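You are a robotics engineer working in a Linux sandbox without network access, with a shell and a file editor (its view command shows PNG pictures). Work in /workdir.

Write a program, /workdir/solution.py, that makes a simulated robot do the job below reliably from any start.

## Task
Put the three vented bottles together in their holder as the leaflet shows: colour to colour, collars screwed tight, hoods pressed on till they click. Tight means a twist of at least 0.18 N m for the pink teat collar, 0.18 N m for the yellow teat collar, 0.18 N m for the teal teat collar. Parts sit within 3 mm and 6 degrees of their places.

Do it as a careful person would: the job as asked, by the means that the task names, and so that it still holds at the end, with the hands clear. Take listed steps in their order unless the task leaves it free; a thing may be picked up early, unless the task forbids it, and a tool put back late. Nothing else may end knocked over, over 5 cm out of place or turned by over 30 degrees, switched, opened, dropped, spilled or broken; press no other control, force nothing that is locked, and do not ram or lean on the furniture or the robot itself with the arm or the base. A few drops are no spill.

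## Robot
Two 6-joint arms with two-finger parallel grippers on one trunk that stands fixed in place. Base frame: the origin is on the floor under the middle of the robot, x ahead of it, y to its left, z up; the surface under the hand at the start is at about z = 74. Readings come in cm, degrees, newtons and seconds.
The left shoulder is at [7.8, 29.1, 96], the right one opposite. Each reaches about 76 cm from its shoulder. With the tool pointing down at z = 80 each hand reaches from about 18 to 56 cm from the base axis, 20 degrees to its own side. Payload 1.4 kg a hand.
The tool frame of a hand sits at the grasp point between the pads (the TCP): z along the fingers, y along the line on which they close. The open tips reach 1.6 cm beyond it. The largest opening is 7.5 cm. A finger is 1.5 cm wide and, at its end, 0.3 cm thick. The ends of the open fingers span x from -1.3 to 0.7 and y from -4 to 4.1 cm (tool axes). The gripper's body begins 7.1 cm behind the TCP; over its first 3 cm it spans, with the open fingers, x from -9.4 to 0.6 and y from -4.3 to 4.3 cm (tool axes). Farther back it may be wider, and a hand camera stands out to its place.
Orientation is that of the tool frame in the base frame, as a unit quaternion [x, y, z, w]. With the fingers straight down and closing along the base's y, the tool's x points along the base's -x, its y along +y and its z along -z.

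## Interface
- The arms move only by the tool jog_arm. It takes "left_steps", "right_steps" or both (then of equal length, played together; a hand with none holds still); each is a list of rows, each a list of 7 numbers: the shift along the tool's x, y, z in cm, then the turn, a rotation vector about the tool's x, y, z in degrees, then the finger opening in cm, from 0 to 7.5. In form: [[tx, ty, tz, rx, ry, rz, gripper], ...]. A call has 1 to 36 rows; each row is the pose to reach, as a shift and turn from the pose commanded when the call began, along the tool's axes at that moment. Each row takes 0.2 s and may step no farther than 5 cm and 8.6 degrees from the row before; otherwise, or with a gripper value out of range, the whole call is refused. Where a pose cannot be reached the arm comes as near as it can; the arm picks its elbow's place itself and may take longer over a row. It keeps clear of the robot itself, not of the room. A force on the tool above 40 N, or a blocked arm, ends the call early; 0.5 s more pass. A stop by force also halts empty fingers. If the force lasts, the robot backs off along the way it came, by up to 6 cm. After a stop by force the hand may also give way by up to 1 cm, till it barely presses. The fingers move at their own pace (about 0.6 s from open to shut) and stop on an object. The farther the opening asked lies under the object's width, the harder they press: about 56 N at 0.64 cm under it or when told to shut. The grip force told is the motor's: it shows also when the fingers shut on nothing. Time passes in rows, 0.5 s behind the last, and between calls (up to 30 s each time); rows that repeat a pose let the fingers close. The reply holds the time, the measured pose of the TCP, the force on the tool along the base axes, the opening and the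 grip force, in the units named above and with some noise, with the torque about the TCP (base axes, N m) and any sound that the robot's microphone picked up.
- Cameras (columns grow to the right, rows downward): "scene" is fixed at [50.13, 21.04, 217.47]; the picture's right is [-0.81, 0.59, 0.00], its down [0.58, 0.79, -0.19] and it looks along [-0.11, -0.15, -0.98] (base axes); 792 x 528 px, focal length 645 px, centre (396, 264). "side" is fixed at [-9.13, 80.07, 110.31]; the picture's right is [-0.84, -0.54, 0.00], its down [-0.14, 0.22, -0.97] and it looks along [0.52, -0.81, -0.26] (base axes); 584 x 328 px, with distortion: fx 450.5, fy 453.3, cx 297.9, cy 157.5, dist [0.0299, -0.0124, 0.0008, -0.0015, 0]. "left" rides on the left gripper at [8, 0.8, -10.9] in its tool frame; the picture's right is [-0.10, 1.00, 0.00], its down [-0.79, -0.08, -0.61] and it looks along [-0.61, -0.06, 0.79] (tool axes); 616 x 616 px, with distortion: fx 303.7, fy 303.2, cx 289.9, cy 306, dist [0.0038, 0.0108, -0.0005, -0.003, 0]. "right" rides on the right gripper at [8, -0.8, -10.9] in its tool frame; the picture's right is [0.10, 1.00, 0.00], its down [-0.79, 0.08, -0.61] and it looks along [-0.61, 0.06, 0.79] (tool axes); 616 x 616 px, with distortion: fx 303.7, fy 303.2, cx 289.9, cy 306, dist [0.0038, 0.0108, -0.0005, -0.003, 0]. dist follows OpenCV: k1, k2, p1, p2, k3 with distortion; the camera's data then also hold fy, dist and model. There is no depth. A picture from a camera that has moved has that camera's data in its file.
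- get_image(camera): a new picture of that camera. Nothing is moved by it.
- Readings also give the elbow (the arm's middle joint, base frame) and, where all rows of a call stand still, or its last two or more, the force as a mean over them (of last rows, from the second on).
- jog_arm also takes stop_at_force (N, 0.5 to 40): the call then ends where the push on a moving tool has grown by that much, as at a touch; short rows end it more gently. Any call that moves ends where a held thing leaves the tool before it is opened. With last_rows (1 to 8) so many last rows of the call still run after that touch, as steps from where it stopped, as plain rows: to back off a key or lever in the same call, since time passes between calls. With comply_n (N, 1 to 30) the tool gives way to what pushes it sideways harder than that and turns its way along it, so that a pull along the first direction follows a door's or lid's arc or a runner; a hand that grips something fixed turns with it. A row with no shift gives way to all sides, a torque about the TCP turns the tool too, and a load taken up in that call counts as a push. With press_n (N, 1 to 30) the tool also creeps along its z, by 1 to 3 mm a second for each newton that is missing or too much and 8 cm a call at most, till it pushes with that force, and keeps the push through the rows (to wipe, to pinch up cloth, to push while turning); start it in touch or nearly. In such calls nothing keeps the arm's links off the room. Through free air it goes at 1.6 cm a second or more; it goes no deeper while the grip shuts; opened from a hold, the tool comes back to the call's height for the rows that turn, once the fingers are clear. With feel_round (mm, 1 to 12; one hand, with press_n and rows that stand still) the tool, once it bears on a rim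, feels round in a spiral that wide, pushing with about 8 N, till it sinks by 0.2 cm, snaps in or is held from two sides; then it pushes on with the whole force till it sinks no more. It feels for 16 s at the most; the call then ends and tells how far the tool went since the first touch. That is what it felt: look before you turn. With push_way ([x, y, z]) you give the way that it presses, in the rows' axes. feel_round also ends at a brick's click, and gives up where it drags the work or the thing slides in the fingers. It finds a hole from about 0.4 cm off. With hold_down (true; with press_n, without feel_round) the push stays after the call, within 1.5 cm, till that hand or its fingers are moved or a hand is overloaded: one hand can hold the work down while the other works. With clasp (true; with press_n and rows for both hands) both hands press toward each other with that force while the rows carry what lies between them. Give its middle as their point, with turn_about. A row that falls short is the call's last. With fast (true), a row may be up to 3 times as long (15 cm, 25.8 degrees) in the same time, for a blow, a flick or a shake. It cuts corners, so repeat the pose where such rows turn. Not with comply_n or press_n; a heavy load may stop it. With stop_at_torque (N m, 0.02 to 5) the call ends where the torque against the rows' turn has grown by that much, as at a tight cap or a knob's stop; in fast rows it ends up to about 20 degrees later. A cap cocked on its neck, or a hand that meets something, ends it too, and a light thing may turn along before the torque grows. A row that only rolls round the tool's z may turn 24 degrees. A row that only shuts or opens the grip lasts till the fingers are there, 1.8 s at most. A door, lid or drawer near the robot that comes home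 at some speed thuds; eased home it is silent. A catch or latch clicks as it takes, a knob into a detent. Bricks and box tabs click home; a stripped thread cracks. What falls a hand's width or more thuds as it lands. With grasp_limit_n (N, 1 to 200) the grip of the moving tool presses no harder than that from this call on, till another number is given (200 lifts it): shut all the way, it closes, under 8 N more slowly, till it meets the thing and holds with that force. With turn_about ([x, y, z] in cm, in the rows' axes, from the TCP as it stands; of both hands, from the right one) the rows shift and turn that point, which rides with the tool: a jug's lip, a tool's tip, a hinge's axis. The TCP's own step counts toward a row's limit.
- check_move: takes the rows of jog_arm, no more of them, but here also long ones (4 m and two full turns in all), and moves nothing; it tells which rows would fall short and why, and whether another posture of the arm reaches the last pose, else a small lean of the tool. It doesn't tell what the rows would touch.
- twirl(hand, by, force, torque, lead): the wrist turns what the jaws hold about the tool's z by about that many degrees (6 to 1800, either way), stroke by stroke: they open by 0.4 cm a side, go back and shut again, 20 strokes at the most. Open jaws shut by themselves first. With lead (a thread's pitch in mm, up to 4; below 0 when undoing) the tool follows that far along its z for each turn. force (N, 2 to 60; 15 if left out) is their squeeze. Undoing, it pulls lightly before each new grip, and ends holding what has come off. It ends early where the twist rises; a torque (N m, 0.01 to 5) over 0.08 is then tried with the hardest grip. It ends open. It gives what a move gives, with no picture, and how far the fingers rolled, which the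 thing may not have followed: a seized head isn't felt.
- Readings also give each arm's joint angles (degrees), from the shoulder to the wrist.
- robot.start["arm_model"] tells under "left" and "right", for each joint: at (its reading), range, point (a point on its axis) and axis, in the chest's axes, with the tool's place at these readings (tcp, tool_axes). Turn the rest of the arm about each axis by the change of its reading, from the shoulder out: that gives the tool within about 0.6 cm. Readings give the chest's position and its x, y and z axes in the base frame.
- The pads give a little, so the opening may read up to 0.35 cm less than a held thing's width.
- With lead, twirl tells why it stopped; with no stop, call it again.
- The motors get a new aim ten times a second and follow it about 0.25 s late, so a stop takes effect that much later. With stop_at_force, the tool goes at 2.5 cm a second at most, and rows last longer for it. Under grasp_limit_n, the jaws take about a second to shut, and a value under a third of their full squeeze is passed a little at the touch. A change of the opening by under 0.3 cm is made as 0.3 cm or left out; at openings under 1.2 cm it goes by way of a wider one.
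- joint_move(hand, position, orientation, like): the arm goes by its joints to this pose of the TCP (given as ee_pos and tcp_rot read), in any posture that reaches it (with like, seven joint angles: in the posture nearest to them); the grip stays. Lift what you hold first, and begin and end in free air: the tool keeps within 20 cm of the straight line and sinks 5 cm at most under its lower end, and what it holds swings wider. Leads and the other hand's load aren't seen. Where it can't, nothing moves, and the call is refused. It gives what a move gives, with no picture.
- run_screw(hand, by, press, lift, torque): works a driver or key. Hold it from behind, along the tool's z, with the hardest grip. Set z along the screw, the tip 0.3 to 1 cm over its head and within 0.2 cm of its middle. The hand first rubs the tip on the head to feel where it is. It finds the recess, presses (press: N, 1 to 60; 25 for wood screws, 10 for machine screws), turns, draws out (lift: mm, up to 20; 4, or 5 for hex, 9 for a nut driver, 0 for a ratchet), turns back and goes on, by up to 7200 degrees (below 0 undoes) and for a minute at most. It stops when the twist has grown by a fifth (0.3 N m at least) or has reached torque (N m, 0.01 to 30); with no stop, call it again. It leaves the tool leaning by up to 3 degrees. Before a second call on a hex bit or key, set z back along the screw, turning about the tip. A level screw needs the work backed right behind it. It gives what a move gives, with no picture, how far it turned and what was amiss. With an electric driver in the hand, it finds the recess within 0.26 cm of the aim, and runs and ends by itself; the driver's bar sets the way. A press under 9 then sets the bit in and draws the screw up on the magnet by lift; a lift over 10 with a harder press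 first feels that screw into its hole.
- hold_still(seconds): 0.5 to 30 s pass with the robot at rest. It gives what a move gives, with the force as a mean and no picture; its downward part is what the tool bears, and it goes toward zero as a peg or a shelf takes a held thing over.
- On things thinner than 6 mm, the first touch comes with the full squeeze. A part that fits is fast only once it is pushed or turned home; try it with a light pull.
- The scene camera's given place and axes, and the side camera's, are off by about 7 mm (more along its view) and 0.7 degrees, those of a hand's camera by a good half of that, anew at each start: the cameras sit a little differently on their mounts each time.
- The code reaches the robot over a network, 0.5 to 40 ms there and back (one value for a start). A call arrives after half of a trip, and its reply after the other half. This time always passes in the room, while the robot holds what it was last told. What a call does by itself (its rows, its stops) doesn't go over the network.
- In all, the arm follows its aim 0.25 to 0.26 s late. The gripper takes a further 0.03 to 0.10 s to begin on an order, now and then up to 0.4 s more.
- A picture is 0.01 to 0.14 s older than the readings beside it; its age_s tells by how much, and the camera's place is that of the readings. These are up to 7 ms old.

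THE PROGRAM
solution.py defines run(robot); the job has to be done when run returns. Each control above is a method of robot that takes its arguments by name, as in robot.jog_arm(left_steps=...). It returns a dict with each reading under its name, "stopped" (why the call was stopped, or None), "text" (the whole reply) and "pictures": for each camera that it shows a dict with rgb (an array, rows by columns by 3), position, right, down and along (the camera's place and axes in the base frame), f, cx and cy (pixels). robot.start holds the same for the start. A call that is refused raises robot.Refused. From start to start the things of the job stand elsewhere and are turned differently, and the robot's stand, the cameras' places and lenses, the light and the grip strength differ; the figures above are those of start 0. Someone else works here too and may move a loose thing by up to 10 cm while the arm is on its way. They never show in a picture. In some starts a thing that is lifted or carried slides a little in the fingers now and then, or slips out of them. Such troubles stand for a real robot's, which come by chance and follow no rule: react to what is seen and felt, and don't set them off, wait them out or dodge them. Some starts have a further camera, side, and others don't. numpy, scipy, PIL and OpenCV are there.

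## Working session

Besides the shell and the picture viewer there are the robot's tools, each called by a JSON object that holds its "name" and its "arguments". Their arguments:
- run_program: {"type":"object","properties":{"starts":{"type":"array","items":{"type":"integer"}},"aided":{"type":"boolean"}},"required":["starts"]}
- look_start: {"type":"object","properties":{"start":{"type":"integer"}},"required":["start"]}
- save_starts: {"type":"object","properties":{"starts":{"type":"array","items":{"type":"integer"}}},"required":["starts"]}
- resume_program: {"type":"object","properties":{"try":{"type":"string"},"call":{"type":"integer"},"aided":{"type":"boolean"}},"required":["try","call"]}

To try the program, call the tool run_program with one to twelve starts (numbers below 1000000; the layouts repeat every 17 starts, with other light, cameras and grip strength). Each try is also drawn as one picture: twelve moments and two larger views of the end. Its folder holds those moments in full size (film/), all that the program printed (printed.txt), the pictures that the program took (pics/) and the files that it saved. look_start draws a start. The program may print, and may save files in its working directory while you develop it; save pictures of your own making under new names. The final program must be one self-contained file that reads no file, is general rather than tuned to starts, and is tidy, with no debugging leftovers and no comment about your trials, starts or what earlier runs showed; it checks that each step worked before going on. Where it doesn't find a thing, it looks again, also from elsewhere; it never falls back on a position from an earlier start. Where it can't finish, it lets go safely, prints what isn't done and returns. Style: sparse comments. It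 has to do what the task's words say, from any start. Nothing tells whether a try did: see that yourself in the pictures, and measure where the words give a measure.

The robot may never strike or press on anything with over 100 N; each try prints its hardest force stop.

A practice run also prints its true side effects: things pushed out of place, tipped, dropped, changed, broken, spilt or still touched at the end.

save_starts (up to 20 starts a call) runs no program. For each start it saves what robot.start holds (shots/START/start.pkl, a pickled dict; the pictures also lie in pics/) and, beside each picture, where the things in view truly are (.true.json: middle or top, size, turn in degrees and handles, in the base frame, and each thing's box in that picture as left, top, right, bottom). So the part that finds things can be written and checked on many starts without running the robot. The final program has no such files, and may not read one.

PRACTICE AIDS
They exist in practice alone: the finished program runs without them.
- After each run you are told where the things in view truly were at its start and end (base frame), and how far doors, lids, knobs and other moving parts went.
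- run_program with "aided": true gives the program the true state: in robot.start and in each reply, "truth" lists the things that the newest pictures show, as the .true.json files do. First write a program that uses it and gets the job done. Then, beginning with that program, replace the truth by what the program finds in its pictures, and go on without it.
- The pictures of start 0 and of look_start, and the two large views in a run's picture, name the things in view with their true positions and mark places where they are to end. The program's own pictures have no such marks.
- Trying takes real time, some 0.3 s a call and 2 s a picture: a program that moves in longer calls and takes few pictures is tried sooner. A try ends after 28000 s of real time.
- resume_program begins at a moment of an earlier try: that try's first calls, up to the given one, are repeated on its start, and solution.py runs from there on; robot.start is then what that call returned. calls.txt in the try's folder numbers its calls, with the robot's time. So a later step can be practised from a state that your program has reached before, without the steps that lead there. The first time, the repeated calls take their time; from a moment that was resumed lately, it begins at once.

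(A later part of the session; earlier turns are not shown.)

```bash
cd /workdir/dev && cat p6_parts.py p7_scene.py
```

```text
# ---------------------------------------------------------------- the parts

class Kind(NamedTuple):
    profile: list  # (radius, height, paint from here on); "own" stands for the part's own colour
    rest: float  # height of its foot where it waits
    seat: float  # height of its foot once it is set in place
    rim: float  # height of what its foot has to pass over on the way there
    pinch: float  # where it is gripped, above its foot
    opening: float
    squeeze: float
    width: float


BOTTLE = Kind([(0, 0, "pale"), (2.35, 0, "pale"), (2.42, 0.3, "pale"), (2.42, 5.45, "own"), (2.42, 7.68, "pale"),
               (2.42, 7.8, "pale"), (1.77, 8.78, "pale"), (1.77, 10.3, "pale"), (0, 10.3, "pale")],
              TABLE, TABLE + 1.1, HOLDER_TOP, 6.4, OPEN, 25, 4.6)
VENT = Kind([(0, 0, "own"), (0.36, 0, "own"), (0.36, 6.0, "own"), (1.2, 7.6, "own"), (1.2, 8.48, "own"),
             (1.71, 8.48, "own"), (1.71, 8.67, "own"), (0.9, 8.67, "own"), (0.9, 10.04, "own"), (0, 10.04, "own")],
            TABLE + 1.2, TABLE + 3.0, TABLE + 11.5, 9.55, 3.6, 18, 1.66)
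COLLAR = Kind([(0, 0, "own"), (2.23, 0, "own"), (2.23, 1.32, "own"), (1.96, 1.42, "own"), (1.96, 2.0, "own"),
               (1.43, 2.0, "pale"), (1.49, 2.56, "pale"), (1.34, 3.13, "pale"), (0.52, 3.98, "pale"),
               (0.61, 4.73, "pale"), (0.41, 5.13, "pale"), (0, 5.13, "pale")],
              TABLE, TABLE + 10.85, TABLE + 13.1, 1.0, 7.0, 30, 4.35)
HOOD = Kind([(0, 0, "own"), (2.21, 0, "own"), (2.17, 2.35, "own"), (1.79, 4.06, "own"), (1.32, 4.5, "own"),
             (0, 4.5, "own")],
            TABLE, TABLE + 11.7, TABLE + 15.5, 1.6, 7.0, 25, 4.25)
KINDS = {"bottle": BOTTLE, "vent": VENT, "collar": COLLAR, "hood": HOOD}
STAND_TOP = TABLE + 9.7


class Part:
    def __init__(self, name, colour):
        self.name, self.colour = name, colour
        self.paint = "blue" if name == "vent" else colour
        self.foot, self.axis = None, UP
        self.placed = self.fast = False
        self.turned = self.sunk = 0.0

    def __str__(self):
        return f"vent for the {self.colour} bottle" if self.kind is VENT else f"{self.colour} {self.name}"

    @property
    def kind(self):
        return KINDS[self.name]

    @property
    def radius(self):
        return max(corner[0] for corner in self.kind.profile)

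    @property
    def height(self):
        return self.kind.profile[-1][1]

    def point(self, height):
        return self.foot + height * self.axis

    def at(self, foot, axis=UP):
        other = copy.copy(self)
        other.foot, other.axis = np.array(foot, float), axis
        return other


def contour(profile, colour, eye, gap=0.15):
    """The edges that a turned part shows to an eye, in the part's frame, in the form fit_outline takes."""
    shape = np.array([corner[:2] for corner in profile], float)
    paints = [colour if corner[2] == "own" else corner[2] for corner in profile]
    steps = np.diff(shape, axis=0)
    normals = unit(steps[:, ::-1] * [1, -1])
    distance, towards = np.hypot(*eye[:2]) + 1e-6, np.arctan2(eye[1], eye[0])
    lift = normals[:, 0] * shape[:-1, 0] + normals[:, 1] * (shape[:-1, 1] - eye[2])
    spans = np.arccos(np.clip(lift / np.maximum(normals[:, 0] * distance, 1e-9), -1, 1))
    edges = []

    def add(radius, height, angles, tangent, normal, paint):
        radial = circle(1, 0, towards + angles)
        around = circle(1, 0, towards + angles + np.pi / 2)
        points = radial * np.reshape(radius, (-1, 1)) + np.reshape(height, (-1, 1)) * UP
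        along = around if tangent is None else radial * tangent[0] + UP * tangent[1]
        edges.append((points, along, radial * normal[0] + UP * normal[1], paint))

    def arc(k, first, last, normal, paint):
        count = int((last - first) * shape[k, 0] / gap)
        if count:
            angles = first + (last - first) * (np.arange(count) + 0.5) / count
            add(*shape[k], np.r_[angles, -angles], None, normal, paint)

    for k, (step, normal, span) in enumerate(zip(steps, normals, spans)):
        count = int(np.linalg.norm(step) / gap)
        if 0 < span < np.pi and count:
            run = np.tile(shape[k] + (np.arange(count)[:, None] + 0.5) / count * step, (2, 1))
            add(*run.T, np.repeat([span, -span], count), step, normal, paints[k])
        if k:
            if steps[k - 1, 0] * step[1] - steps[k - 1, 1] * step[0] > 0:
                paint = paints[k] if span > spans[k - 1] else paints[k - 1]
                arc(k, *sorted(spans[k - 1:k + 1]), normal + normals[k - 1], paint)
            if paints[k] != paints[k - 1]:
                arc(k, 0, min(spans[k - 1:k + 1]), -step if paints[k] == colour else steps[k - 1], colour)
    outline = []
    for paint in set(paints):
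        group = [edge[:3] for edge in edges if edge[3] == paint]
        if group:
            points, tangents, outward = map(np.concatenate, zip(*group))
            rays = points[:, None] + unit(eye - points)[:, None] * np.arange(0.2, 7, 0.2)[:, None]
            inside = np.hypot(rays[..., 0], rays[..., 1]) < np.interp(rays[..., 2], shape[:, 1], shape[:, 0]) - 0.04
            clear = ~inside.any(1)
            if clear.any():
                outline.append((points[clear], tangents[clear], outward[clear], paint))
    return outline


def slices(view, part, lowest=0.0):
    """The part as convex patches of the picture, the farthest first, each with its paint."""
    angles, axes = np.radians(np.arange(0, 360, 20)), upright(part.axis)
    profile = part.kind.profile
    rings = view.project(np.array([circle(radius, height, angles) for radius, height, _ in profile]) @ axes.T + part.foot)
    patches = [(cv2.convexHull(np.round(8 * rings[k:k + 2]).astype(np.int32).reshape(-1, 2)), profile[k][2])
               for k in range(len(profile) - 1)
               if profile[k + 1][1] > profile[k][1] and part.point(profile[k + 1][1])[2] > lowest]
    return patches if (view.position - part.point(part.height / 2)) @ part.axis > 0 else patches[::-1]


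def painted(view, part, lowest=0.0):
    """Rows and columns of the pixels in which the part shows its own colour."""
    patches = slices(view, part, lowest) or slices(view, part)
    corners = np.concatenate([patch for patch, _ in patches]).reshape(-1, 2) // 8
    low, high = np.clip(corners.min(0), 0, view.size - 1), np.clip(corners.max(0) + 2, 1, view.size)
    canvas = np.zeros(np.maximum(high - low, 1)[::-1], np.uint8)
    for patch, paint in patches:
        cv2.fillConvexPoly(canvas, patch - 8 * low.astype(np.int32), int(paint == "own"), shift=3)
    rows, columns = np.nonzero(canvas)
    clear = view.hidden[rows + low[1], columns + low[0]] == 0
    return rows[clear] + low[1], columns[clear] + low[0]


def behind(view, parts):
    """The same picture, with all that these parts hide masked out."""
    view = copy.copy(view)
    mask = np.zeros_like(view.hidden)
    for part in parts:
        if (part.point(part.height / 2) - view.position) @ view.axes[:, 2] > 6:
            for patch, _ in slices(view, part):
                cv2.fillConvexPoly(mask, patch, 1, shift=3)
    view.hidden = np.maximum(view.hidden, cv2.dilate(mask, np.ones((5, 5))))
    return view


def fit_part(view, part, spread, doubt, frame=np.eye(3), lowest=0.0, pivot=None):
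    """Refines a part's pose by shifts along the frame's axes and turns about its first two.

    Edges below the lowest height are left out. Returns the moved part and how well it matches, from 0 to 1.
    """
    pivot = part.point(part.kind.pinch) if pivot is None else pivot
    facing = upright(part.axis)

    def pose(x):
        turn = rot(frame[:, :2] @ x[3:])
        return pivot + frame @ x[:3] + turn @ (part.foot - pivot), turn @ facing

    def outline(x):
        foot, axes = pose(x)
        edges = contour(part.kind.profile, part.paint, axes.T @ (view.position - foot))
        keeps = [edge[0] @ axes[2] + foot[2] > lowest for edge in edges]
        return [(*(array[keep] for array in edge[:3]), edge[3]) for edge, keep in zip(edges, keeps) if keep.any()]

    def place(x, points):
        foot, axes = pose(x)
        return view.project(points @ axes.T + foot)

    x, _, matched, shown = fit_outline(view, outline, place, np.zeros(5), spread, reaches_for(view, pivot, doubt))
    foot, axes = pose(x)
    moved = part.at(foot, axes[:, 2])
    patch = view.maps[part.paint][painted(view, moved, lowest)]
    filled = patch.mean() if len(patch) > 10 else 0.0
    return moved, matched * min(1, shown / 0.35) * min(1, filled / 0.6)


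def blobs(view, paint):
    """Patches of one colour, as the rows and columns of their pixels."""
    mask = ((view.maps[paint] > 0.5) & (view.hidden == 0)).astype(np.uint8)
    count, labels, stats, _ = cv2.connectedComponentsWithStats(cv2.morphologyEx(mask, cv2.MORPH_CLOSE, np.ones((3, 3))))
    return [np.nonzero(labels == k) for k in range(1, count) if stats[k, cv2.CC_STAT_AREA] >= 25]


def overlap(first, second):
    common = len(np.intersect1d(first[0] * 4096 + first[1], second[0] * 4096 + second[1], assume_unique=True))
    return common / (len(first[0]) + len(second[0]) - common)


def cover(view, part, blob, lowest):
    """Slides a part sideways until its colour covers a blob; returns it and how far the two overlap."""
    def spot(pixels):
        return view.ground(np.array([pixels[1].mean(), pixels[0].mean()]), part.point(part.kind.pinch)[2])

    target = spot(blob)
    if target is None or not (10 < target[0] < 78 and abs(target[1]) < 62):
        return part, 0.0
    part = part.at(target - part.axis * part.kind.pinch, part.axis)
    for _ in range(3):
        pixels = painted(view, part, lowest)
        at = spot(pixels) if 0.25 < len(pixels[0]) / len(blob[0]) < 5 else None
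        if at is None:
            return part, 0.0
        part = part.at(part.foot + target - at, part.axis)
    return part, overlap(painted(view, part, lowest), blob)


def reaches_for(view, point, doubt):
    """How far to look for edges, in pixels, in each round of a fit that starts this many cm off."""
    scale = view.focal[0] / np.linalg.norm(point - view.position)
    return np.maximum(doubt * scale * np.array([1, 0.7, 0.4, 0.2, 0, 0]), 2)


def explain(view, part, blob):
    """The part, waiting upright where it best accounts for a blob, and the quality of that match."""
    lowest = STAND_TOP + 0.05 if part.kind is VENT else 0.0
    guess, share = cover(view, part.at([0, 0, part.kind.rest]), blob, lowest)
    if share < 0.2:
        return guess, 0.0
    fitted, quality = fit_part(view, guess, [2, 2, 0.1, 0.5, 0.5], 0.9, lowest=lowest)
    return fitted, quality * min(1, overlap(painted(view, fitted, lowest), blob) / 0.75)


# ---------------------------------------------------------------- keeping clear

def hand_balls(arm, width, laden):
    """The hand and what it holds as balls (x, y, z, radius) in the tool frame."""
    balls = [[x, side * (width / 2 + out), z, radius] for side in (-1, 1) for z, xs, out, radius in (
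        (1.0, [0], 0.15, 0.5), (-0.5, [0, -1.5], 0.2, 0.6), (-2, [0, -1.5, -2.8], 0.35, 0.7),
        (-3.6, [-0.2, -2, -4], 0.7, 0.9), (-5.8, [-0.6, -3, -5.5, -8], 1.1, 1.3)) for x in xs]
    balls += [[x, y, -8, 1.5] for x in (-0.8, -4.4, -8) for y in (-3, 0, 3)]
    balls += [[-4.4, 0, z, 3.3] for z in (-11, -14, -17)] + [[-4.4, 0, -21, 5]]
    balls += [[8.6, 0.8 * arm.side, -11.7, 2], [5.5, 0, -12.5, 1.3], [2.5, 0, -13, 1.3]]
    if laden and arm.held:
        foot, axis = arm.hold
        size = min(arm.held.radius, arm.held.height / 2)
        balls += [[*(foot + height * axis), size] for height in np.linspace(size - 0.5, arm.held.height - size, 4)]
    return np.array(balls)


def pinching(point, axes):
    """The tool pose that has this point between the ends of the pads."""
    return point - axes[:, 2], axes


def box_gap(points, middle, half):
    return np.linalg.norm(np.maximum(np.abs(points - middle) - half, 0), axis=-1)


def cylinder_gap(points, foot, axis, radius, height):
    along = (points - foot) @ axis
    radial = np.linalg.norm(points - foot - along[..., None] * axis, axis=-1)
    return np.hypot(np.maximum(radial - radius, 0), np.maximum(np.abs(along - height / 2) - height / 2, 0))


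class Scene(Rig):
    """Knows where things are, and finds free ways between them."""

    def __init__(self, robot):
        super().__init__(robot)
        self.parts = {(name, colour): Part(name, colour) for name in KINDS for colour in COLOURS}
        self.stand = []

    def call(self, tool, **arguments):
        reply = super().call(tool, **arguments)
        self.align()
        return reply

    def other(self, arm):
        return self.right if arm is self.left else self.left

    def hole(self, colour):
        return on_holder(self.holder, [HOLE_AT[colour], 0, 0])[:2]

    def stack(self, colour):
        return [part for part in self.parts.values() if part.colour == colour and part.placed]

    def known(self):
        return [part for part in self.parts.values() if part.foot is not None]

    def loose(self):
        return [part for part in self.parts.values() if not part.placed and all(part is not arm.held for arm in self.arms)]

    def align(self):
        """What sits on a bottle goes with it."""
        for part in self.parts.values():
            bottle = self.parts["bottle", part.colour]
            if part.placed and part is not bottle and bottle.foot is not None:
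                part.foot, part.axis = bottle.point(part.kind.seat - BOTTLE.seat - part.sunk), bottle.axis

    # -------- free ways

    def room(self, arm, poses, width, ignore=(), laden=False):
        """The smallest gap round the hand in each of these poses."""
        balls = hand_balls(arm, width, laden)
        points = np.array([at + balls[:, :3] @ axes.T for at, axes in poses])
        gaps = [points[..., 2] - TABLE + 2 * (balls[:, 3] < 0.8), box_gap(points, [0, 0, 60], [15, 50, 29.5])]
        gaps += [cylinder_gap(points, side.points[0] - 10 * UP, UP, 7, 20) for side in self.arms]
        gaps += [cylinder_gap(points, np.r_[slot, TABLE], UP, 5.3, STAND_TOP - TABLE) + 2 * (balls[:, 3] < 0.8)
                 for slot in self.stand]
        if self.holder is not None:
            gaps.append(box_gap((points - on_holder(self.holder, [0, 0, -2])) @ rot([0, 0, self.holder[2]]), 0, [12, 4, 2]))
        carried = [arm.held] + (self.stack(arm.held.colour) if arm.held and arm.held.kind is BOTTLE else [])
        gaps += [cylinder_gap(points, part.foot, part.axis, part.radius, part.height)
                 for part in self.known() if part not in ignore and part not in carried]
        return (np.min(gaps, 0) - balls[:, 3]).min(1)

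    def stance(self, arm, pose_at, lift, width, ignore, shun=None):
        """The cost and heading of the best way to bring the hand to pose_at(heading) from this far above.

        Headings near the shunned bearing cost more. The cost is infinite if there is no way.
        """
        offsets = np.arange(-100, 101, 10)
        headings = arm.azimuth(pose_at(0)[0]) + offsets
        poses = [pose_at(heading) for heading in headings]
        room = self.room(arm, poses, width, ignore)
        costs = (offsets / 50) ** 2 + 3 * np.maximum(2.2 - room, 0) ** 2
        if shun is not None:
            costs += 1.5 * np.exp(-(np.sin(np.radians(headings - shun)) / 0.45) ** 2)
        for k in np.argsort(costs):
            low = arm.solve(*poses[k]) if room[k] > 0.4 else None
            if low is not None and arm.solve(poses[k][0] + lift * UP, poses[k][1], low) is not None:
                return costs[k] + (max(55 - low[2], 0) / 12) ** 2, headings[k]
        return np.inf, None

    def travel(self, arm, position, axes):
        """Goes to a pose, rising on the way as far as needed to pass over everything."""
        if not self.other(arm).parked and not self.other(arm).held:
            self.park(self.other(arm))
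        self.cross(arm, np.asarray(position, float), axes)

    def cross(self, arm, position, axes):
        def above(at, facing, height):
            inward = np.r_[unit((arm.points[0] - at)[:2]), 0]
            vias = (np.r_[at[:2], height] + pull * inward for pull in range(0, 16, 2))
            return next(((via, facing) for via in vias if arm.solve(via, facing, margin=1) is not None), (at, facing))

        ends, options = (arm.tool(arm.goal), (position, axes)), []
        need = np.clip(self.room(arm, ends, arm.width, laden=True).min() - 0.1, 0.9, 1.8)
        for height in np.arange(max(ends[0][0][2], position[2]), 112, 2):
            path = [arm.goal]
            for at, facing in (above(*ends[0], height), above(*ends[1], height), ends[1]):
                if np.abs(at - arm.tool(path[-1])[0]).max() + np.abs(facing - arm.tool(path[-1])[1]).max() > 0.02:
                    path += path[1:][-1:] + self.route(arm, path[-1], at, facing)
            room = self.room(arm, [arm.tool(joints) for joints in path], arm.width, laden=True)
            options.append((np.maximum(need - room, 0).sum(), height, path))
            if room.min() >= need:
                break
        note('      cross', arm.name, position, [(round(o[0], 1), round(o[1])) for o in options][-3:])  #D
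        self.follow(arm, min(options)[2])

    def park(self, arm):
        self.cross(arm, np.array([28.0, arm.side * 40, 101]), attitude(arm.side * 20, 5))
        arm.parked = True

    # -------- finding things

    def set_holder(self, holder):
        for colour in COLOURS:
            bottle = self.parts["bottle", colour]
            if bottle.placed:
                bottle.foot, bottle.axis = np.r_[on_holder(holder, [HOLE_AT[colour], 0, 0])[:2], BOTTLE.seat], UP
        self.holder = holder
        self.align()

    def prepare(self):
        """Finds the holder and calibrates both arms on it."""
        for arm in self.arms:
            self.park(arm)
        for _ in range(4):
            self.holder = find_holder(self.overview())
            if self.holder is None:
                for arm in self.arms:
                    self.move(arm, [22, arm.side * 48, 104], attitude(arm.side * 45, 5))
                continue
            good = True
            for arm in self.arms:
                good = self.calibrate(arm) and good
                self.park(arm)
            if good:
                return
        raise Trouble("the holder is not seen clearly")

    def clear_view(self, view, subject):
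        """The picture with the parts in front of this one masked out."""
        def distance(part):
            return np.linalg.norm(part.point(part.height / 2) - view.position)

        return behind(view, [part for part in self.known() if distance(part) < distance(subject)
                             and (part.name, part.colour) != (subject.name, subject.colour)])

    def sightings(self, view):
        """What each coloured patch of a picture is most likely to be, among the parts that are still loose."""
        loose = self.loose()
        view = behind(view, [part for part in self.known() if part not in loose])
        corners = view.project(on_holder(self.holder, list(itertools.product((-12.3, 12.3), (-4.3, 4.3), (0, -3.7)))))
        cv2.fillConvexPoly(view.hidden, cv2.convexHull(np.round(corners).astype(np.int32)), 1)
        found = []
        for paint in {part.paint for part in loose}:
            kinds = {part.name: part for part in loose if part.paint == paint}.values()
            for blob in blobs(view, paint):
                seen, quality = max((explain(view, part, blob) for part in kinds), key=lambda match: match[1])
                if quality > 0.35 and unit(view.position - seen.foot)[2] > 0.5:
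                    found.append((seen, quality, quality / np.linalg.norm(view.position - seen.foot) ** 2))
        return found

    def survey(self, wanted, places):
        """Looks at these places in turn until the wanted parts have each been seen from two sides."""
        found = self.sightings(self.overview())
        for arm, spot, offset in places:
            poses = [self.viewpoint(arm, np.r_[spot, TABLE + 5], 103, offset, lean, 16) for lean in range(8, 45, 6)]
            poses = [pose for pose in poses if arm.solve(*pose, margin=5) is not None and pose[0][0] > 25]
            if poses:
                self.travel(arm, *poses[0])
                found += self.sightings(self.look(arm))
                self.assign(found)
                if all(part.foot is not None for part in wanted):
                    return True
        return False

    def assign(self, found):
        """Gives each loose part the place at which most sightings of its like agree."""
        taken = []
        for part in self.loose():
            alike = [match for match in found if (match[0].name, match[0].paint) == (part.name, part.paint)
                     and all(np.linalg.norm(match[0].foot - foot) > 3 for foot in taken)]
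            groups = [[match for match in alike if np.linalg.norm(match[0].foot - seen.foot) < 2] for seen, *_ in alike]
            best = max(groups, key=lambda group: sum(match[1] for match in group), default=[])
            if sum(match[1] for match in best) > 1.05:
                part.foot = np.average([match[0].foot for match in best], 0, [match[2] for match in best])
                part.foot[2], part.axis = part.kind.rest, UP
                taken.append(part.foot)
                if part.kind is VENT and all(np.linalg.norm(part.foot[:2] - slot) > 1.5 for slot in self.stand):
                    self.stand.append(part.foot[:2])
            elif part.kind is VENT and any(part.foot is not None and np.linalg.norm(part.foot - foot) < 3 for foot in taken):
                part.foot = None
            note('      at', part, part.foot, [round(m[1], 2) for m in best], off(part))  #D

    def places(self, side):
        arm = self.left if side > 0 else self.right
        return [(arm, [x, side * y], side * offset) for x, y, offset in (
            (34, 28, 0), (50, 27, -15), (36, 22, -50), (52, 34, 25), (32, 38, 45), (44, 12, -20), (30, 12, -30))]

    def search(self, part, near=None):
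        """Looks for a part round the place where it was, then all over the table."""
        part.foot = None
        side = 1 if near is None or near[1] > 0 else -1
        places = self.places(side) + self.places(-side)
        if near is not None:
            places = [(places[0][0], near[:2], offset) for offset in (0, 40, -40)] + places
        if not self.survey([part], places):
            raise Trouble(f"the {part} is nowhere to be seen")

    def see_holder(self, view):
        """Measures the holder anew in a hand's picture."""
        view = behind(view, self.known())
        holder, quality = fit_holder(view, self.holder, (14, 9, 5, 3, 2), 0.2)
        note('      holder', holder - self.holder, quality)  #D
        if quality < 0.55:
            holder = find_holder(view)
        if holder is None:
            raise Trouble("the holder is not where it was")
        self.set_holder(holder)

    def see_seat(self, view, colour):
        """The middle of the place where the next part of this colour goes, as this picture shows it."""
        self.see_holder(view)
        bottle = self.parts["bottle", colour]
        if not bottle.placed:
            return self.hole(colour)
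        base = self.parts["collar", colour] if self.parts["collar", colour].placed else bottle
        seen, quality = fit_part(self.clear_view(view, base), base, [0.15, 0.15, 0.1, 0.7, 0.7], 0.4, lowest=HOLDER_TOP + 0.3)
        note('      seat', base, seen.foot - base.foot, seen.axis, quality, off(seen))  #D
        if quality > 0.4:
            bottle.foot = bottle.foot + (seen.point(base.kind.pinch) - base.point(base.kind.pinch)) * [1, 1, 0]
            self.align()
        return bottle.foot[:2]

    def see_held(self, arm, view):
        """Measures how the held part sits between the fingers."""
        part, (position, axes) = arm.held, arm.tool()
        pivot, across = position + axes[:, 2], axes[:, 1]
        frame = np.stack([unit(np.cross(across, part.axis)), across, part.axis], 1)
        view = behind(view, [other for other in self.stack(part.colour) if part.kind is BOTTLE and other.kind is COLLAR])
        fits = []
        for drop, swing in ((0, 0), (0.7, 0), (0, 10), (0, -10), (1.4, 0), (0, 22), (0, -22)):
            turn = rot(swing * across)
            guess = part.at(pivot + turn @ (part.foot - pivot) - drop * UP, turn @ part.axis)
            fits.append(fit_part(view, guess, [0.5, 0.12, 0.5, 1.0, 6], 0.5, frame, pivot=pivot))
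            if fits[-1][1] > 0.65:
                break
        seen, quality = max(fits, key=lambda fit: fit[1])
        note('      held', part, seen.foot - part.foot, seen.axis - part.axis, [round(f[1], 2) for f in fits], off(seen))  #D
        if quality < 0.35:
            raise Trouble(f"the {part} is not seen in the hand")
        arm.take(part, seen.foot, seen.axis)
```

```bash
cd /workdir/dev && cat p8_job.py dbg.py main.py load.py
```

```text
# ---------------------------------------------------------------- the job

THREAD_TURN, THREAD_PITCH = 660, 0.4
TIGHT = 0.38


class Job(Scene):
    def plan(self, part):
        """The arm and tool axes with which a part can be both picked up and set in its place."""
        kind = part.kind
        pinch, seat = part.point(kind.pinch), np.r_[self.hole(part.colour), kind.seat + kind.pinch]
        for arm in sorted(self.arms, key=lambda arm: arm.distance(pinch)):
            options = []
            for lean in range(15, 50, 5):
                cost, heading = self.stance(arm, lambda h: pinching(pinch, attitude(h, lean)), self.headroom(part),
                                            kind.opening, [part])
                if heading is not None:
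                    cost += self.stance(arm, lambda h: pinching(seat, attitude(h, lean)), kind.rim + 1.8 - kind.seat,
                                        kind.opening, self.stack(part.colour) + [part], self.holder[2])[0]
                    options.append((cost + ((lean - 25) / 12) ** 2, heading, lean))
            if options and min(options)[0] < np.inf:
                note('   plan', part, arm.name, np.array(min(options)), arm.azimuth(pinch), arm.distance(pinch))  #D
                return arm, attitude(*min(options)[1:])
        raise Trouble(f"no hand can take the {part} to its place")

    @staticmethod
    def headroom(part):
        return 9.8 if part.kind is VENT else part.height - part.kind.pinch + 2.2

    def pick(self, part):
        kind = part.kind
        for _ in range(4):
            if part.foot is None:
                self.search(part)
            arm, axes = self.plan(part)
            arm.width, expected = kind.opening, part.foot
            self.travel(arm, *pinching(part.point(part.height + 2.2), axes))
            view = self.clear_view(self.look(arm), part)
            seen, quality = fit_part(view, part, [1, 1, 0.12, 1, 1], 0.8, lowest=STAND_TOP if kind is VENT else 0)
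            note('   pick', part, seen.foot - part.foot, quality, off(seen))  #D
            if quality < 0.5:
                self.search(part, expected)
                continue
            part.foot = seen.foot
            if np.linalg.norm(seen.foot - expected) < 1:
                break
        else:
            raise Trouble(f"the {part} does not stay where it is seen")
        position = pinching(part.point(kind.pinch), axes)[0]
        self.creep(arm, position + (part.height - kind.pinch + 1) * UP, axes)
        self.creep(arm, position, axes)
        self.grip(arm, 0, kind.squeeze)
        note('   grip', arm.tool()[0] - position, arm.opening)  #D
        if abs(arm.opening - kind.width) > 0.45:
            self.let_go(arm, part)
            raise Trouble(f"the {part} was not gripped")
        position, axes = arm.tool()
        arm.take(part, part.foot - axes[:, 1] * ((part.point(kind.pinch) - position) @ axes[:, 1]), part.axis)
        self.rise(arm, 9.8 if kind is VENT else 4)
        return arm

    def let_go(self, arm, part):
        """Opens the hand and draws it up clear of a part."""
        arm.held = None
        self.grip(arm, part.kind.opening)
        top = max(other.point(other.height)[2] for other in self.stack(part.colour) + [part]
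                  if np.linalg.norm(other.foot[:2] - part.foot[:2]) < 2)
        self.rise(arm, max(top + 3 - arm.tool()[0][2], 3))

    def put(self, arm):
        """Lines the held part up over its place by sight, lowers it and lets go."""
        part = arm.held
        kind, stack = part.kind, self.stack(part.colour)
        seat = self.hole(part.colour)
        _, heading = self.stance(arm, lambda h: arm.carrying(np.r_[seat, kind.seat], h), kind.rim + 1.5 - kind.seat,
                                 kind.opening, stack, self.holder[2])
        if heading is None:
            raise Trouble(f"the {part} cannot be brought to its place as it is held")
        self.travel(arm, *arm.carrying(np.r_[seat, kind.rim + 1.2], heading))
        for attempt in range(6):
            view = self.look(arm)
            self.see_held(arm, view)
            seat = self.see_seat(view, part.colour)
            miss = np.linalg.norm(part.foot[:2] - seat)
            note('   over', part, part.foot[:2] - seat, part.foot[2] - kind.rim, tilt_of(part.axis), off(part, seat))  #D
            if attempt and miss < (0.3 if kind is VENT else 0.12) + 0.03 * attempt and tilt_of(part.axis) < 2.5:
                break
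            pose = arm.carrying(np.r_[seat, kind.rim + 1.0], heading)
            if miss > 1.5:
                self.travel(arm, *pose)
            self.settle(arm, *pose)
        else:
            raise Trouble(f"the {part} cannot be lined up")
        position, axes = arm.tool(arm.goal)
        foot = (position + axes @ arm.hold[0])[2]
        for height, push in ((kind.rim - 1.0, 0), (kind.seat + 0.25, 0) if kind is VENT else (kind.seat, 2)):
            self.creep(arm, position + (height - foot) * UP, axes, 0.7, push)
            note('   down', part.foot - np.r_[seat, height], arm.force)  #D
            if part.foot[2] > height + 0.5:
                self.rise(arm, kind.rim + 1.5 - height)
                raise Trouble(f"the {part} does not go down into its place")
        self.play(arm, [arm.goal])
        self.let_go(arm, part)
        self.check(arm, part)

    def check(self, arm, part):
        """Looks whether a part sits in its place, and notes it as placed or loose."""
        view = self.look(arm)
        part.placed = False
        seat = self.see_seat(view, part.colour)
        expected = part.at(np.r_[seat, part.kind.seat])
        lowest = VENT.rim if part.kind is VENT else HOLDER_TOP + 0.3
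        seen, quality = fit_part(self.clear_view(view, expected), expected, [0.2, 0.2, 0.4, 3, 3], 0.6, lowest=lowest)
        shift = seen.point(part.kind.pinch) - expected.point(part.kind.pinch)
        note('   check', part, shift, tilt_of(seen.axis), quality, off(seen))  #D
        part.foot, part.axis = seen.foot, seen.axis
        if quality < 0.45 or np.linalg.norm(shift[:2]) > 0.5 or abs(shift[2]) > 0.5 or tilt_of(seen.axis) > 7:
            raise Trouble(f"the {part} does not sit in its place")
        part.placed = True
        self.set_holder(self.holder)

    def install(self, part):
        arm = next((arm for arm in self.arms if arm.held is part), None) or self.pick(part)
        self.put(arm)

    def turning(self, arm, point, lean, first, last, step=6):
        """Joint angles that turn the pinch about a vertical through a point, between two headings."""
        path = [None]
        for heading in np.linspace(first, last, int(abs(last - first) / step) + 2):
            path.append(arm.solve(*pinching(point, attitude(heading, lean)), path[-1], margin=1))
            if path[-1] is None:
                raise Trouble(f"the {arm.name} hand cannot turn there")
        return path[1:]

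    def screw(self, collar):
        """Runs a collar down its thread in the holder, then tightens it with the other hand on the bottle."""
        bottle = self.parts["bottle", collar.colour]
        point = np.r_[self.hole(collar.colour), COLLAR.seat + COLLAR.pinch]
        arm = min(self.arms, key=lambda arm: arm.distance(point))
        azimuth = arm.azimuth(point)
        for lean, span in ((20, 70), (25, 70), (25, 55), (30, 55), (30, 40), (35, 40), (35, 25)):
            poses = [pinching(point, attitude(azimuth + offset, lean)) for offset in np.linspace(-span, span, 9)]
            ends = [arm.solve(*poses[k]) for k in (0, -1)] + [arm.solve(poses[-1][0] + 7 * UP, poses[-1][1])]
            if (all(joints is not None for joints in ends) and min(ends[0][2], ends[1][2]) > 45
                    and self.room(arm, poses, 6.5, self.stack(collar.colour)).min() > 0.8):
                break
        first, last = azimuth + span, azimuth - span
        note('   screw', arm.name, lean, span, arm.distance(point))  #D
        arm.width = 6.5
        self.travel(arm, *pinching(point + 6.3 * UP, attitude(first, lean)))
        point[:2] = self.see_seat(self.look(arm), collar.colour)
        self.settle(arm, *pinching(point + 5.5 * UP, attitude(first, lean)), 0.15)
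        self.creep(arm, *pinching(point - collar.sunk * UP, attitude(first, lean)))
        while True:
            self.grip(arm, 0)
            if abs(arm.opening - COLLAR.width) > 0.35:
                self.let_go(arm, collar)
                raise Trouble(f"the {collar} was not gripped for turning")
            stroke = np.clip(THREAD_TURN - collar.turned, 30, 2 * span)
            path = self.turning(arm, point - collar.sunk * UP, lean, first, first - stroke)
            self.play(arm, path[:1] * 3 + path + path[-1:] * 4, [4, 8] + [11] * (len(path) + 2) + [6, 0, 0])
            collar.turned += stroke
            collar.sunk = min(collar.turned / 360 * THREAD_PITCH, 0.6)
            note('   stroke', collar.turned, arm.tool()[0] + arm.tool()[1][:, 2] - point, arm.torque, turns(collar))  #D
            if collar.turned >= THREAD_TURN:
                break
            self.grip(arm, 6.5)
            path = self.turning(arm, point - collar.sunk * UP, lean, last, first, 7.5)
            self.play(arm, path + path[-1:])
        arm.take(bottle, bottle.foot, UP)
        bottle.placed = False
        mark('run down ' + collar.colour)  #D
        self.tighten(arm, collar)

    def tighten(self, arm, collar):
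        bottle, helper = arm.held, self.other(arm)
        self.rise(arm, 4.5, 1.0)
        self.see_held(arm, self.look(arm))
        foot = np.array([30.0, arm.side * 8, 91.5])
        heading = arm.azimuth(foot) + 20
        self.travel(arm, *arm.carrying(foot, heading))
        axes = attitude(helper.azimuth(foot), 80)
        helper.width = OPEN
        self.cross(helper, *pinching(bottle.point(2.2) - 7 * axes[:, 2], axes))
        seen, quality = fit_part(self.look(helper), bottle, [1, 1, 1, 2, 2], 1.2)
        note('   meet', seen.foot - bottle.foot, seen.axis, quality, off(seen))  #D
        if quality < 0.35:
            raise Trouble(f"the {helper.name} hand does not see the {bottle}")
        self.creep(helper, *pinching(seen.point(2.2) - 4 * axes[:, 2], axes))
        self.creep(helper, *pinching(seen.point(2.2), axes))
        self.grip(helper, 0, 35)
        note('   helper', helper.opening, helper.force, arm.force, turns(collar))  #D
        mark('both ' + collar.colour)  #D
        if abs(helper.opening - BOTTLE.width) < 0.45:
            collar.fast = self.twist(arm, collar)
        self.grip(helper, OPEN)
        self.creep(helper, *pinching(seen.point(2.2) - 7 * axes[:, 2], axes), 2)
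        self.park(helper)
        self.put(arm)
        if not collar.fast:
            raise Trouble(f"the {collar} has not come tight")

    def twist(self, arm, collar):
        """Turns the held collar by small steps until the wrist feels that it is tight."""
        position, axes = arm.tool(arm.goal)
        point, angle, torque = position + axes[:, 2], 0.0, 0.0
        while torque < TIGHT and angle < 70:
            angle += 2.5 if torque < TIGHT / 2 else 1.2
            self.play(arm, [arm.solve(*pinching(point, rot([0, 0, -angle]) @ axes), arm.goal, margin=0.5)] * 3)
            torque = arm.torque[2] - np.cross(arm.tool()[1][:, 2], arm.force)[2] / 100
            note('   twist', angle, torque, arm.force, self.other(arm).torque, self.other(arm).force, wrap(heading_of(arm.tool()[1]) - heading_of(axes)))  #D
        note(turns(collar))  #D
        self.play(arm, [arm.solve(*pinching(point, rot([0, 0, 4 - angle]) @ axes), arm.goal, margin=0.5)] * 3)
        return torque >= TIGHT

    def press(self, hood):
        """Pushes on the top of a hood with the shut fingers until it clicks."""
        top = hood.point(hood.height)
        arm = min(self.arms, key=lambda arm: arm.distance(top))

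        def touching(point, axes):
            return point - axes @ [0.5, 0, 1.55], axes

        options = []
        for lean in range(10, 36, 5):
            cost, heading = self.stance(arm, lambda h: touching(top, attitude(h, lean)), 3.5, 0, self.stack(hood.colour),
                                        self.holder[2])
            options.append((cost + ((lean - 10) / 10) ** 2, lean, heading))
        cost, lean, heading = min(options)
        if heading is None:
            raise Trouble(f"no hand can press on the {hood}")
        axes, arm.width = attitude(heading, lean), OPEN
        self.travel(arm, *touching(top + 3 * UP, axes))
        top[:2] = self.see_seat(self.look(arm), hood.colour)
        self.grip(arm, 0, 20)
        self.settle(arm, *touching(top + 1.2 * UP, axes), 0.12)
        self.creep(arm, *touching(top, axes), 0.5)
        self.heard, force = "", 4
        while force < 24 and not hood.fast:
            force += 2.5
            self.play(arm, [arm.goal] * 4, force)
            hood.fast = "snap" in self.heard or "click" in self.heard
            note('   press', lean, force, arm.force, arm.tool()[0] - touching(top, axes)[0], hood.fast)  #D
        self.play(arm, [arm.goal] * 4, np.linspace(force, 0, 4))
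        self.rise(arm, 3)
        self.grip(arm, OPEN)
        self.check(arm, hood)
        if not hood.fast:
            raise Trouble(f"the {hood} has not clicked")

    def recover(self):
        """Gets both hands into free air after a step went wrong."""
        for arm in self.arms:
            if arm.held and arm.opening < arm.held.kind.width / 2:
                arm.held = None
            if arm.adrift:
                position, axes = arm.tool()
                self.resync(arm, position + 1.0 * UP, axes)

    def persist(self, step, part):
        mark(f'{step.__name__} {part.name} {part.colour}')  #D
        for _ in range(2):
            try:
                return step(part)
            except (Trouble, self.robot.Refused) as trouble:
                print(f"Trying again: {trouble}.")
                self.recover()
        raise Trouble(f"gave up on the {part}")

    def work(self):
        if self.holder is None:  #D
            self.prepare()
            for side, names in ((-1, ("collar", "hood")), (1, ("bottle", "vent"))):
                self.survey([part for part in self.parts.values() if part.name in names], self.places(side))
        for name in KINDS:
            for colour in self.order(name):
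                part = self.parts[name, colour]
                if not part.placed:
                    self.persist(self.install, part)
                if name in ("collar", "hood") and not part.fast:
                    self.persist(self.screw if name == "collar" else self.press, part)
        for arm in self.arms:
            self.park(arm)

    def order(self, name):
        """The colours, from the hole farthest from the side on which these parts wait."""
        sides = [part.foot[1] for part in self.known() if part.name == name and not part.placed]
        return sorted(COLOURS, key=lambda colour: self.hole(colour)[1] * np.sign(sum(sides)))


import pickle, time, traceback, base64, zlib
np.set_printoptions(precision=2, suppress=True, linewidth=220)
LOG = []
STATE = None
FIRST = 0
def note(*a):
    print(f'[{len(LOG)+FIRST}]', *[round(float(v),2) if isinstance(v,(float,np.floating)) else str(v).replace('np.float64','') for v in a])
def snapshot(rig):
    return pickle.dumps({k: v for k, v in rig.__dict__.items() if k not in ('robot', 'heard')})
class Spy:
    def __init__(s, robot):
        s.robot = robot; s.start = robot.start; s.Refused = robot.Refused; s.rig=None
        s.T = {}; s.V = []; s.take(robot.start); s.marks = {}
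    def take(s, r):
        for t in r.get('truth', []): s.T[t['name']] = dict(t, at=len(LOG))
        if r['pictures']: s.V = r.get('truth', [])
    def __getattr__(s, name):
        def f(**kw):
            r = getattr(s.robot, name)(**kw)
            s.take(r)
            lite = {k: v for k, v in r.items() if k != 'pictures'}
            lite['pictures'] = {c: {k: v for k, v in p.items() if k != 'rgb'} for c, p in r['pictures'].items()}
            st = None if s.rig is None else {a.name: dict(aim=a.aim.copy(), joints=a.joints.copy(), error=a.error.copy(), mount=a.mount, opening=a.opening) for a in s.rig.arms}
            if st: st['holder'] = s.rig.holder; st['rig'] = snapshot(s.rig) if name == 'get_image' else None
            LOG.append((name, kw, lite, st))
            ex = [l for l in r['text'].split('\n') if not l.startswith(('left_','right_','chest','time','left joints','right joints','taken','every row','stops so far'))]
            if ex and name != 'check_move': note(name, *ex)
            return r
        return f
    def true(s, name):
        return [t for n, t in s.T.items() if name in n]
    def tell(s, *names):
        for n in names:
            for t in s.true(n): note('   TRUE', t['name'], t['centre'], 'yaw', t['yaw'], 'tilt', t['tilt'], t['foot_top_z'], '' if t['at'] == len(LOG) - 1 else 'OLD')
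    def mark(s, tag):
        s.marks[tag] = (len(LOG) + FIRST, snapshot(s.rig)); note('MARK', tag)
def dump(spy):
    pickle.dump(dict(start=START, log=LOG, holder=spy.rig.holder, marks=spy.marks, first=FIRST), open('log.pkl', 'wb'))
def show(arm, tag=''):
    p, R = arm.tool()
    note(tag, arm.name, 'p', p, 'qerr', arm.joints - arm.aim, 'F', arm.force, 'T', arm.torque, 'w', arm.opening, arm.squeeze)
class _U(pickle.Unpickler):
    def find_class(s, m, n):
        return globals()[n] if n in ('Arm', 'Part') else super().find_class(m, n)
class _P(pickle.Pickler):
    pass
def snapshot(rig):
    def plain(v):
        if type(v).__name__ in ('Arm', 'Part'): return ('__obj__', type(v).__name__, id(v), plain({k: x for k, x in v.__dict__.items() if k != 'sights'}))
        if isinstance(v, dict): return {k: plain(x) for k, x in v.items()}
        if isinstance(v, (list, tuple)): return type(v)(plain(x) for x in v)
        return v
    return pickle.dumps(plain({k: v for k, v in rig.__dict__.items() if k not in ('robot', 'heard')}))
def restore(data):
    seen = {}
    def make(v):
        if isinstance(v, tuple) and len(v) == 4 and isinstance(v[0], str) and v[0] == '__obj__':
            if v[2] not in seen:
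                o = seen[v[2]] = object.__new__(globals()[v[1]]); o.__dict__.update(make(v[3]))
            return seen[v[2]]
        if isinstance(v, dict): return {k: make(x) for k, x in v.items()}
        if isinstance(v, (list, tuple)): return type(v)(make(x) for x in v)
        return v
    return make(pickle.loads(data))
def run(robot):
    global START, SPY
    SPY = spy = Spy(robot); START = dict(robot.start)
    if STATE:
        rig = object.__new__(RIG); rig.__dict__.update(restore(zlib.decompress(base64.b64decode(STATE)))); rig.robot = spy; rig.heard = ''
        START = None
    else: rig = RIG(spy)
    spy.rig = rig
    try: experiment(rig, spy)
    except Exception: print(traceback.format_exc())
    finally: dump(spy)
RIG = globals().get('Job', Rig)

NAMES = {'bottle': '%s vented bottle', 'collar': '%s teat collar', 'hood': '%s bottle hood', 'vent': 'vent tube%.0s'}
def truth_of(part):
    c = [t for t in SPY.V if t['name'] == NAMES[part.name] % part.colour]
    return min(c, key=lambda t: np.linalg.norm(part.point(part.height / 2) - t['centre'])) if c and part.foot is not None else None
def off(part, seat=None):
    t = truth_of(part)
    if not t: return ''
    h = SPY.true('holder')[0]
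    if seat is not None:
        b = [x for x in SPY.V if x['name'] == NAMES['bottle'] % part.colour]
        ref = b[0]['centre'][:2] if b and part.name != 'bottle' else on_holder([*h['centre'][:2], h['yaw']], [HOLE_AT[part.colour], 0, 0])[:2]
        return f"TRUE miss {np.array(t['centre'][:2]) - ref} tilt {t['tilt']} foot {t['foot_top_z'][0]}"
    g = SPY.rig.holder
    p = on_holder([*h['centre'][:2], h['yaw']], (part.point(part.height / 2) - on_holder(g, [0, 0, 0])) @ rot([0, 0, g[2]]))
    return f"ERR {p - t['centre']} tilt {t['tilt']}"
def turns(collar):
    if not SPY.T: return ''
    SPY.get_image(camera='scene' if not SIDE else 'side')
    c, b = [SPY.true(NAMES[n] % collar.colour)[0] for n in ('collar', 'bottle')]
    return f"TRUE rel {wrap(c['yaw'] - b['yaw'])} bottle {b['yaw']} {b['centre']} tilt {b['tilt']} dz {c['centre'][2] - b['centre'][2]:.1f} age {len(LOG) - 1 - c['at']} {len(LOG) - 1 - b['at']}"
SIDE = False
def mark(tag): SPY.mark(tag)
def experiment(g, spy):
    g.work()
import glob,pickle,sys,os
for f in sorted(glob.glob('/workdir/dev/p[0-9]_*.py')): exec(compile(open(f).read(),f,'exec'))
np.set_printoptions(precision=2, suppress=True, linewidth=220)
def note(*a): print(*a)
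class Run:
    def __init__(s,d):
        s.d=d if '/' in d else glob.glob(f'/workdir/runs/{d}_*')[0]; s.L=pickle.load(open(s.d+'/log.pkl','rb')); s.log=s.L['log']; s.start=s.L['start'] or pickle.load(open('/workdir/shots/%s/start.pkl'%s.d.split('start')[-1],'rb'))
        s.files=sorted(f for f in glob.glob(s.d+'/pics/*.png') if not os.path.basename(f).startswith('000'))
        s.idx=[i for i,l in enumerate(s.log) if l[0]=='get_image']
        s.arms={n:Arm(n,s.start) for n in ('left','right')}
        s.by={int(os.path.basename(f)[:3]):(f,i) for f,i in zip(s.files,s.idx)}
    def truth(s,n=None):
        T={t['name']:t for t in s.start.get('truth',[])}
        for l in s.log[:(s.by[n][1]+1 if n else 0)]:
            T.update({t['name']:t for t in l[2].get('truth',[])})
        return T
    def view(s,n,final=True):
        f,i=s.by[n]; name,kw,r,st=s.log[i]; cam=kw['camera']
        pic=dict(r['pictures'][cam]); pic['rgb']=cv2.imread(f)[...,::-1]
        if cam in s.arms:
            a=s.arms[cam]; k=s.log[-1][3][cam] if final else st[cam]
            a.joints=st[cam]['joints']; a.error=k['error']; a.mount=k['mount']; a.opening=st[cam]['opening']
            v=View(pic); a.mark(v); v.arm=a; v.tool=a.tool()
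        else: v=View(pic)
        v.raw=pic['rgb']
        return v
def draw(v,items,centre=None,half=80,S=5):
    im=cv2.resize(np.ascontiguousarray(v.raw[...,::-1]),None,fx=S,fy=S,interpolation=cv2.INTER_CUBIC)
    im=(255*(im/255.)**0.7).astype(np.uint8)
    for px,col in items:
        for p in px: cv2.circle(im,tuple(np.round((p+.5)*S-.5).astype(int).clip(-9999,9999).tolist()),1,col,-1)
    if centre is not None:
        im=np.pad(im,((half*S,)*2,(half*S,)*2,(0,0))); c=np.round(centre*S).astype(int).clip(0,[im.shape[1]-2*half*S,im.shape[0]-2*half*S])
        im=im[c[1]:c[1]+2*half*S,c[0]:c[0]+2*half*S]
    return im
def sheet(ims,cols,out='/workdir/view/a.png'):
    H=max(i.shape[0] for i in ims);W=max(i.shape[1] for i in ims)
    ims=[np.pad(i,((0,H-i.shape[0]),(0,W-i.shape[1]),(0,0))) for i in ims]
    while len(ims)%cols: ims.append(ims[0]*0)
    cv2.imwrite(out,np.vstack([np.hstack(ims[i:i+cols]) for i in range(0,len(ims),cols)]))

def off(*a): return ''
def mark(*a): pass
def turns(*a): return ''
```

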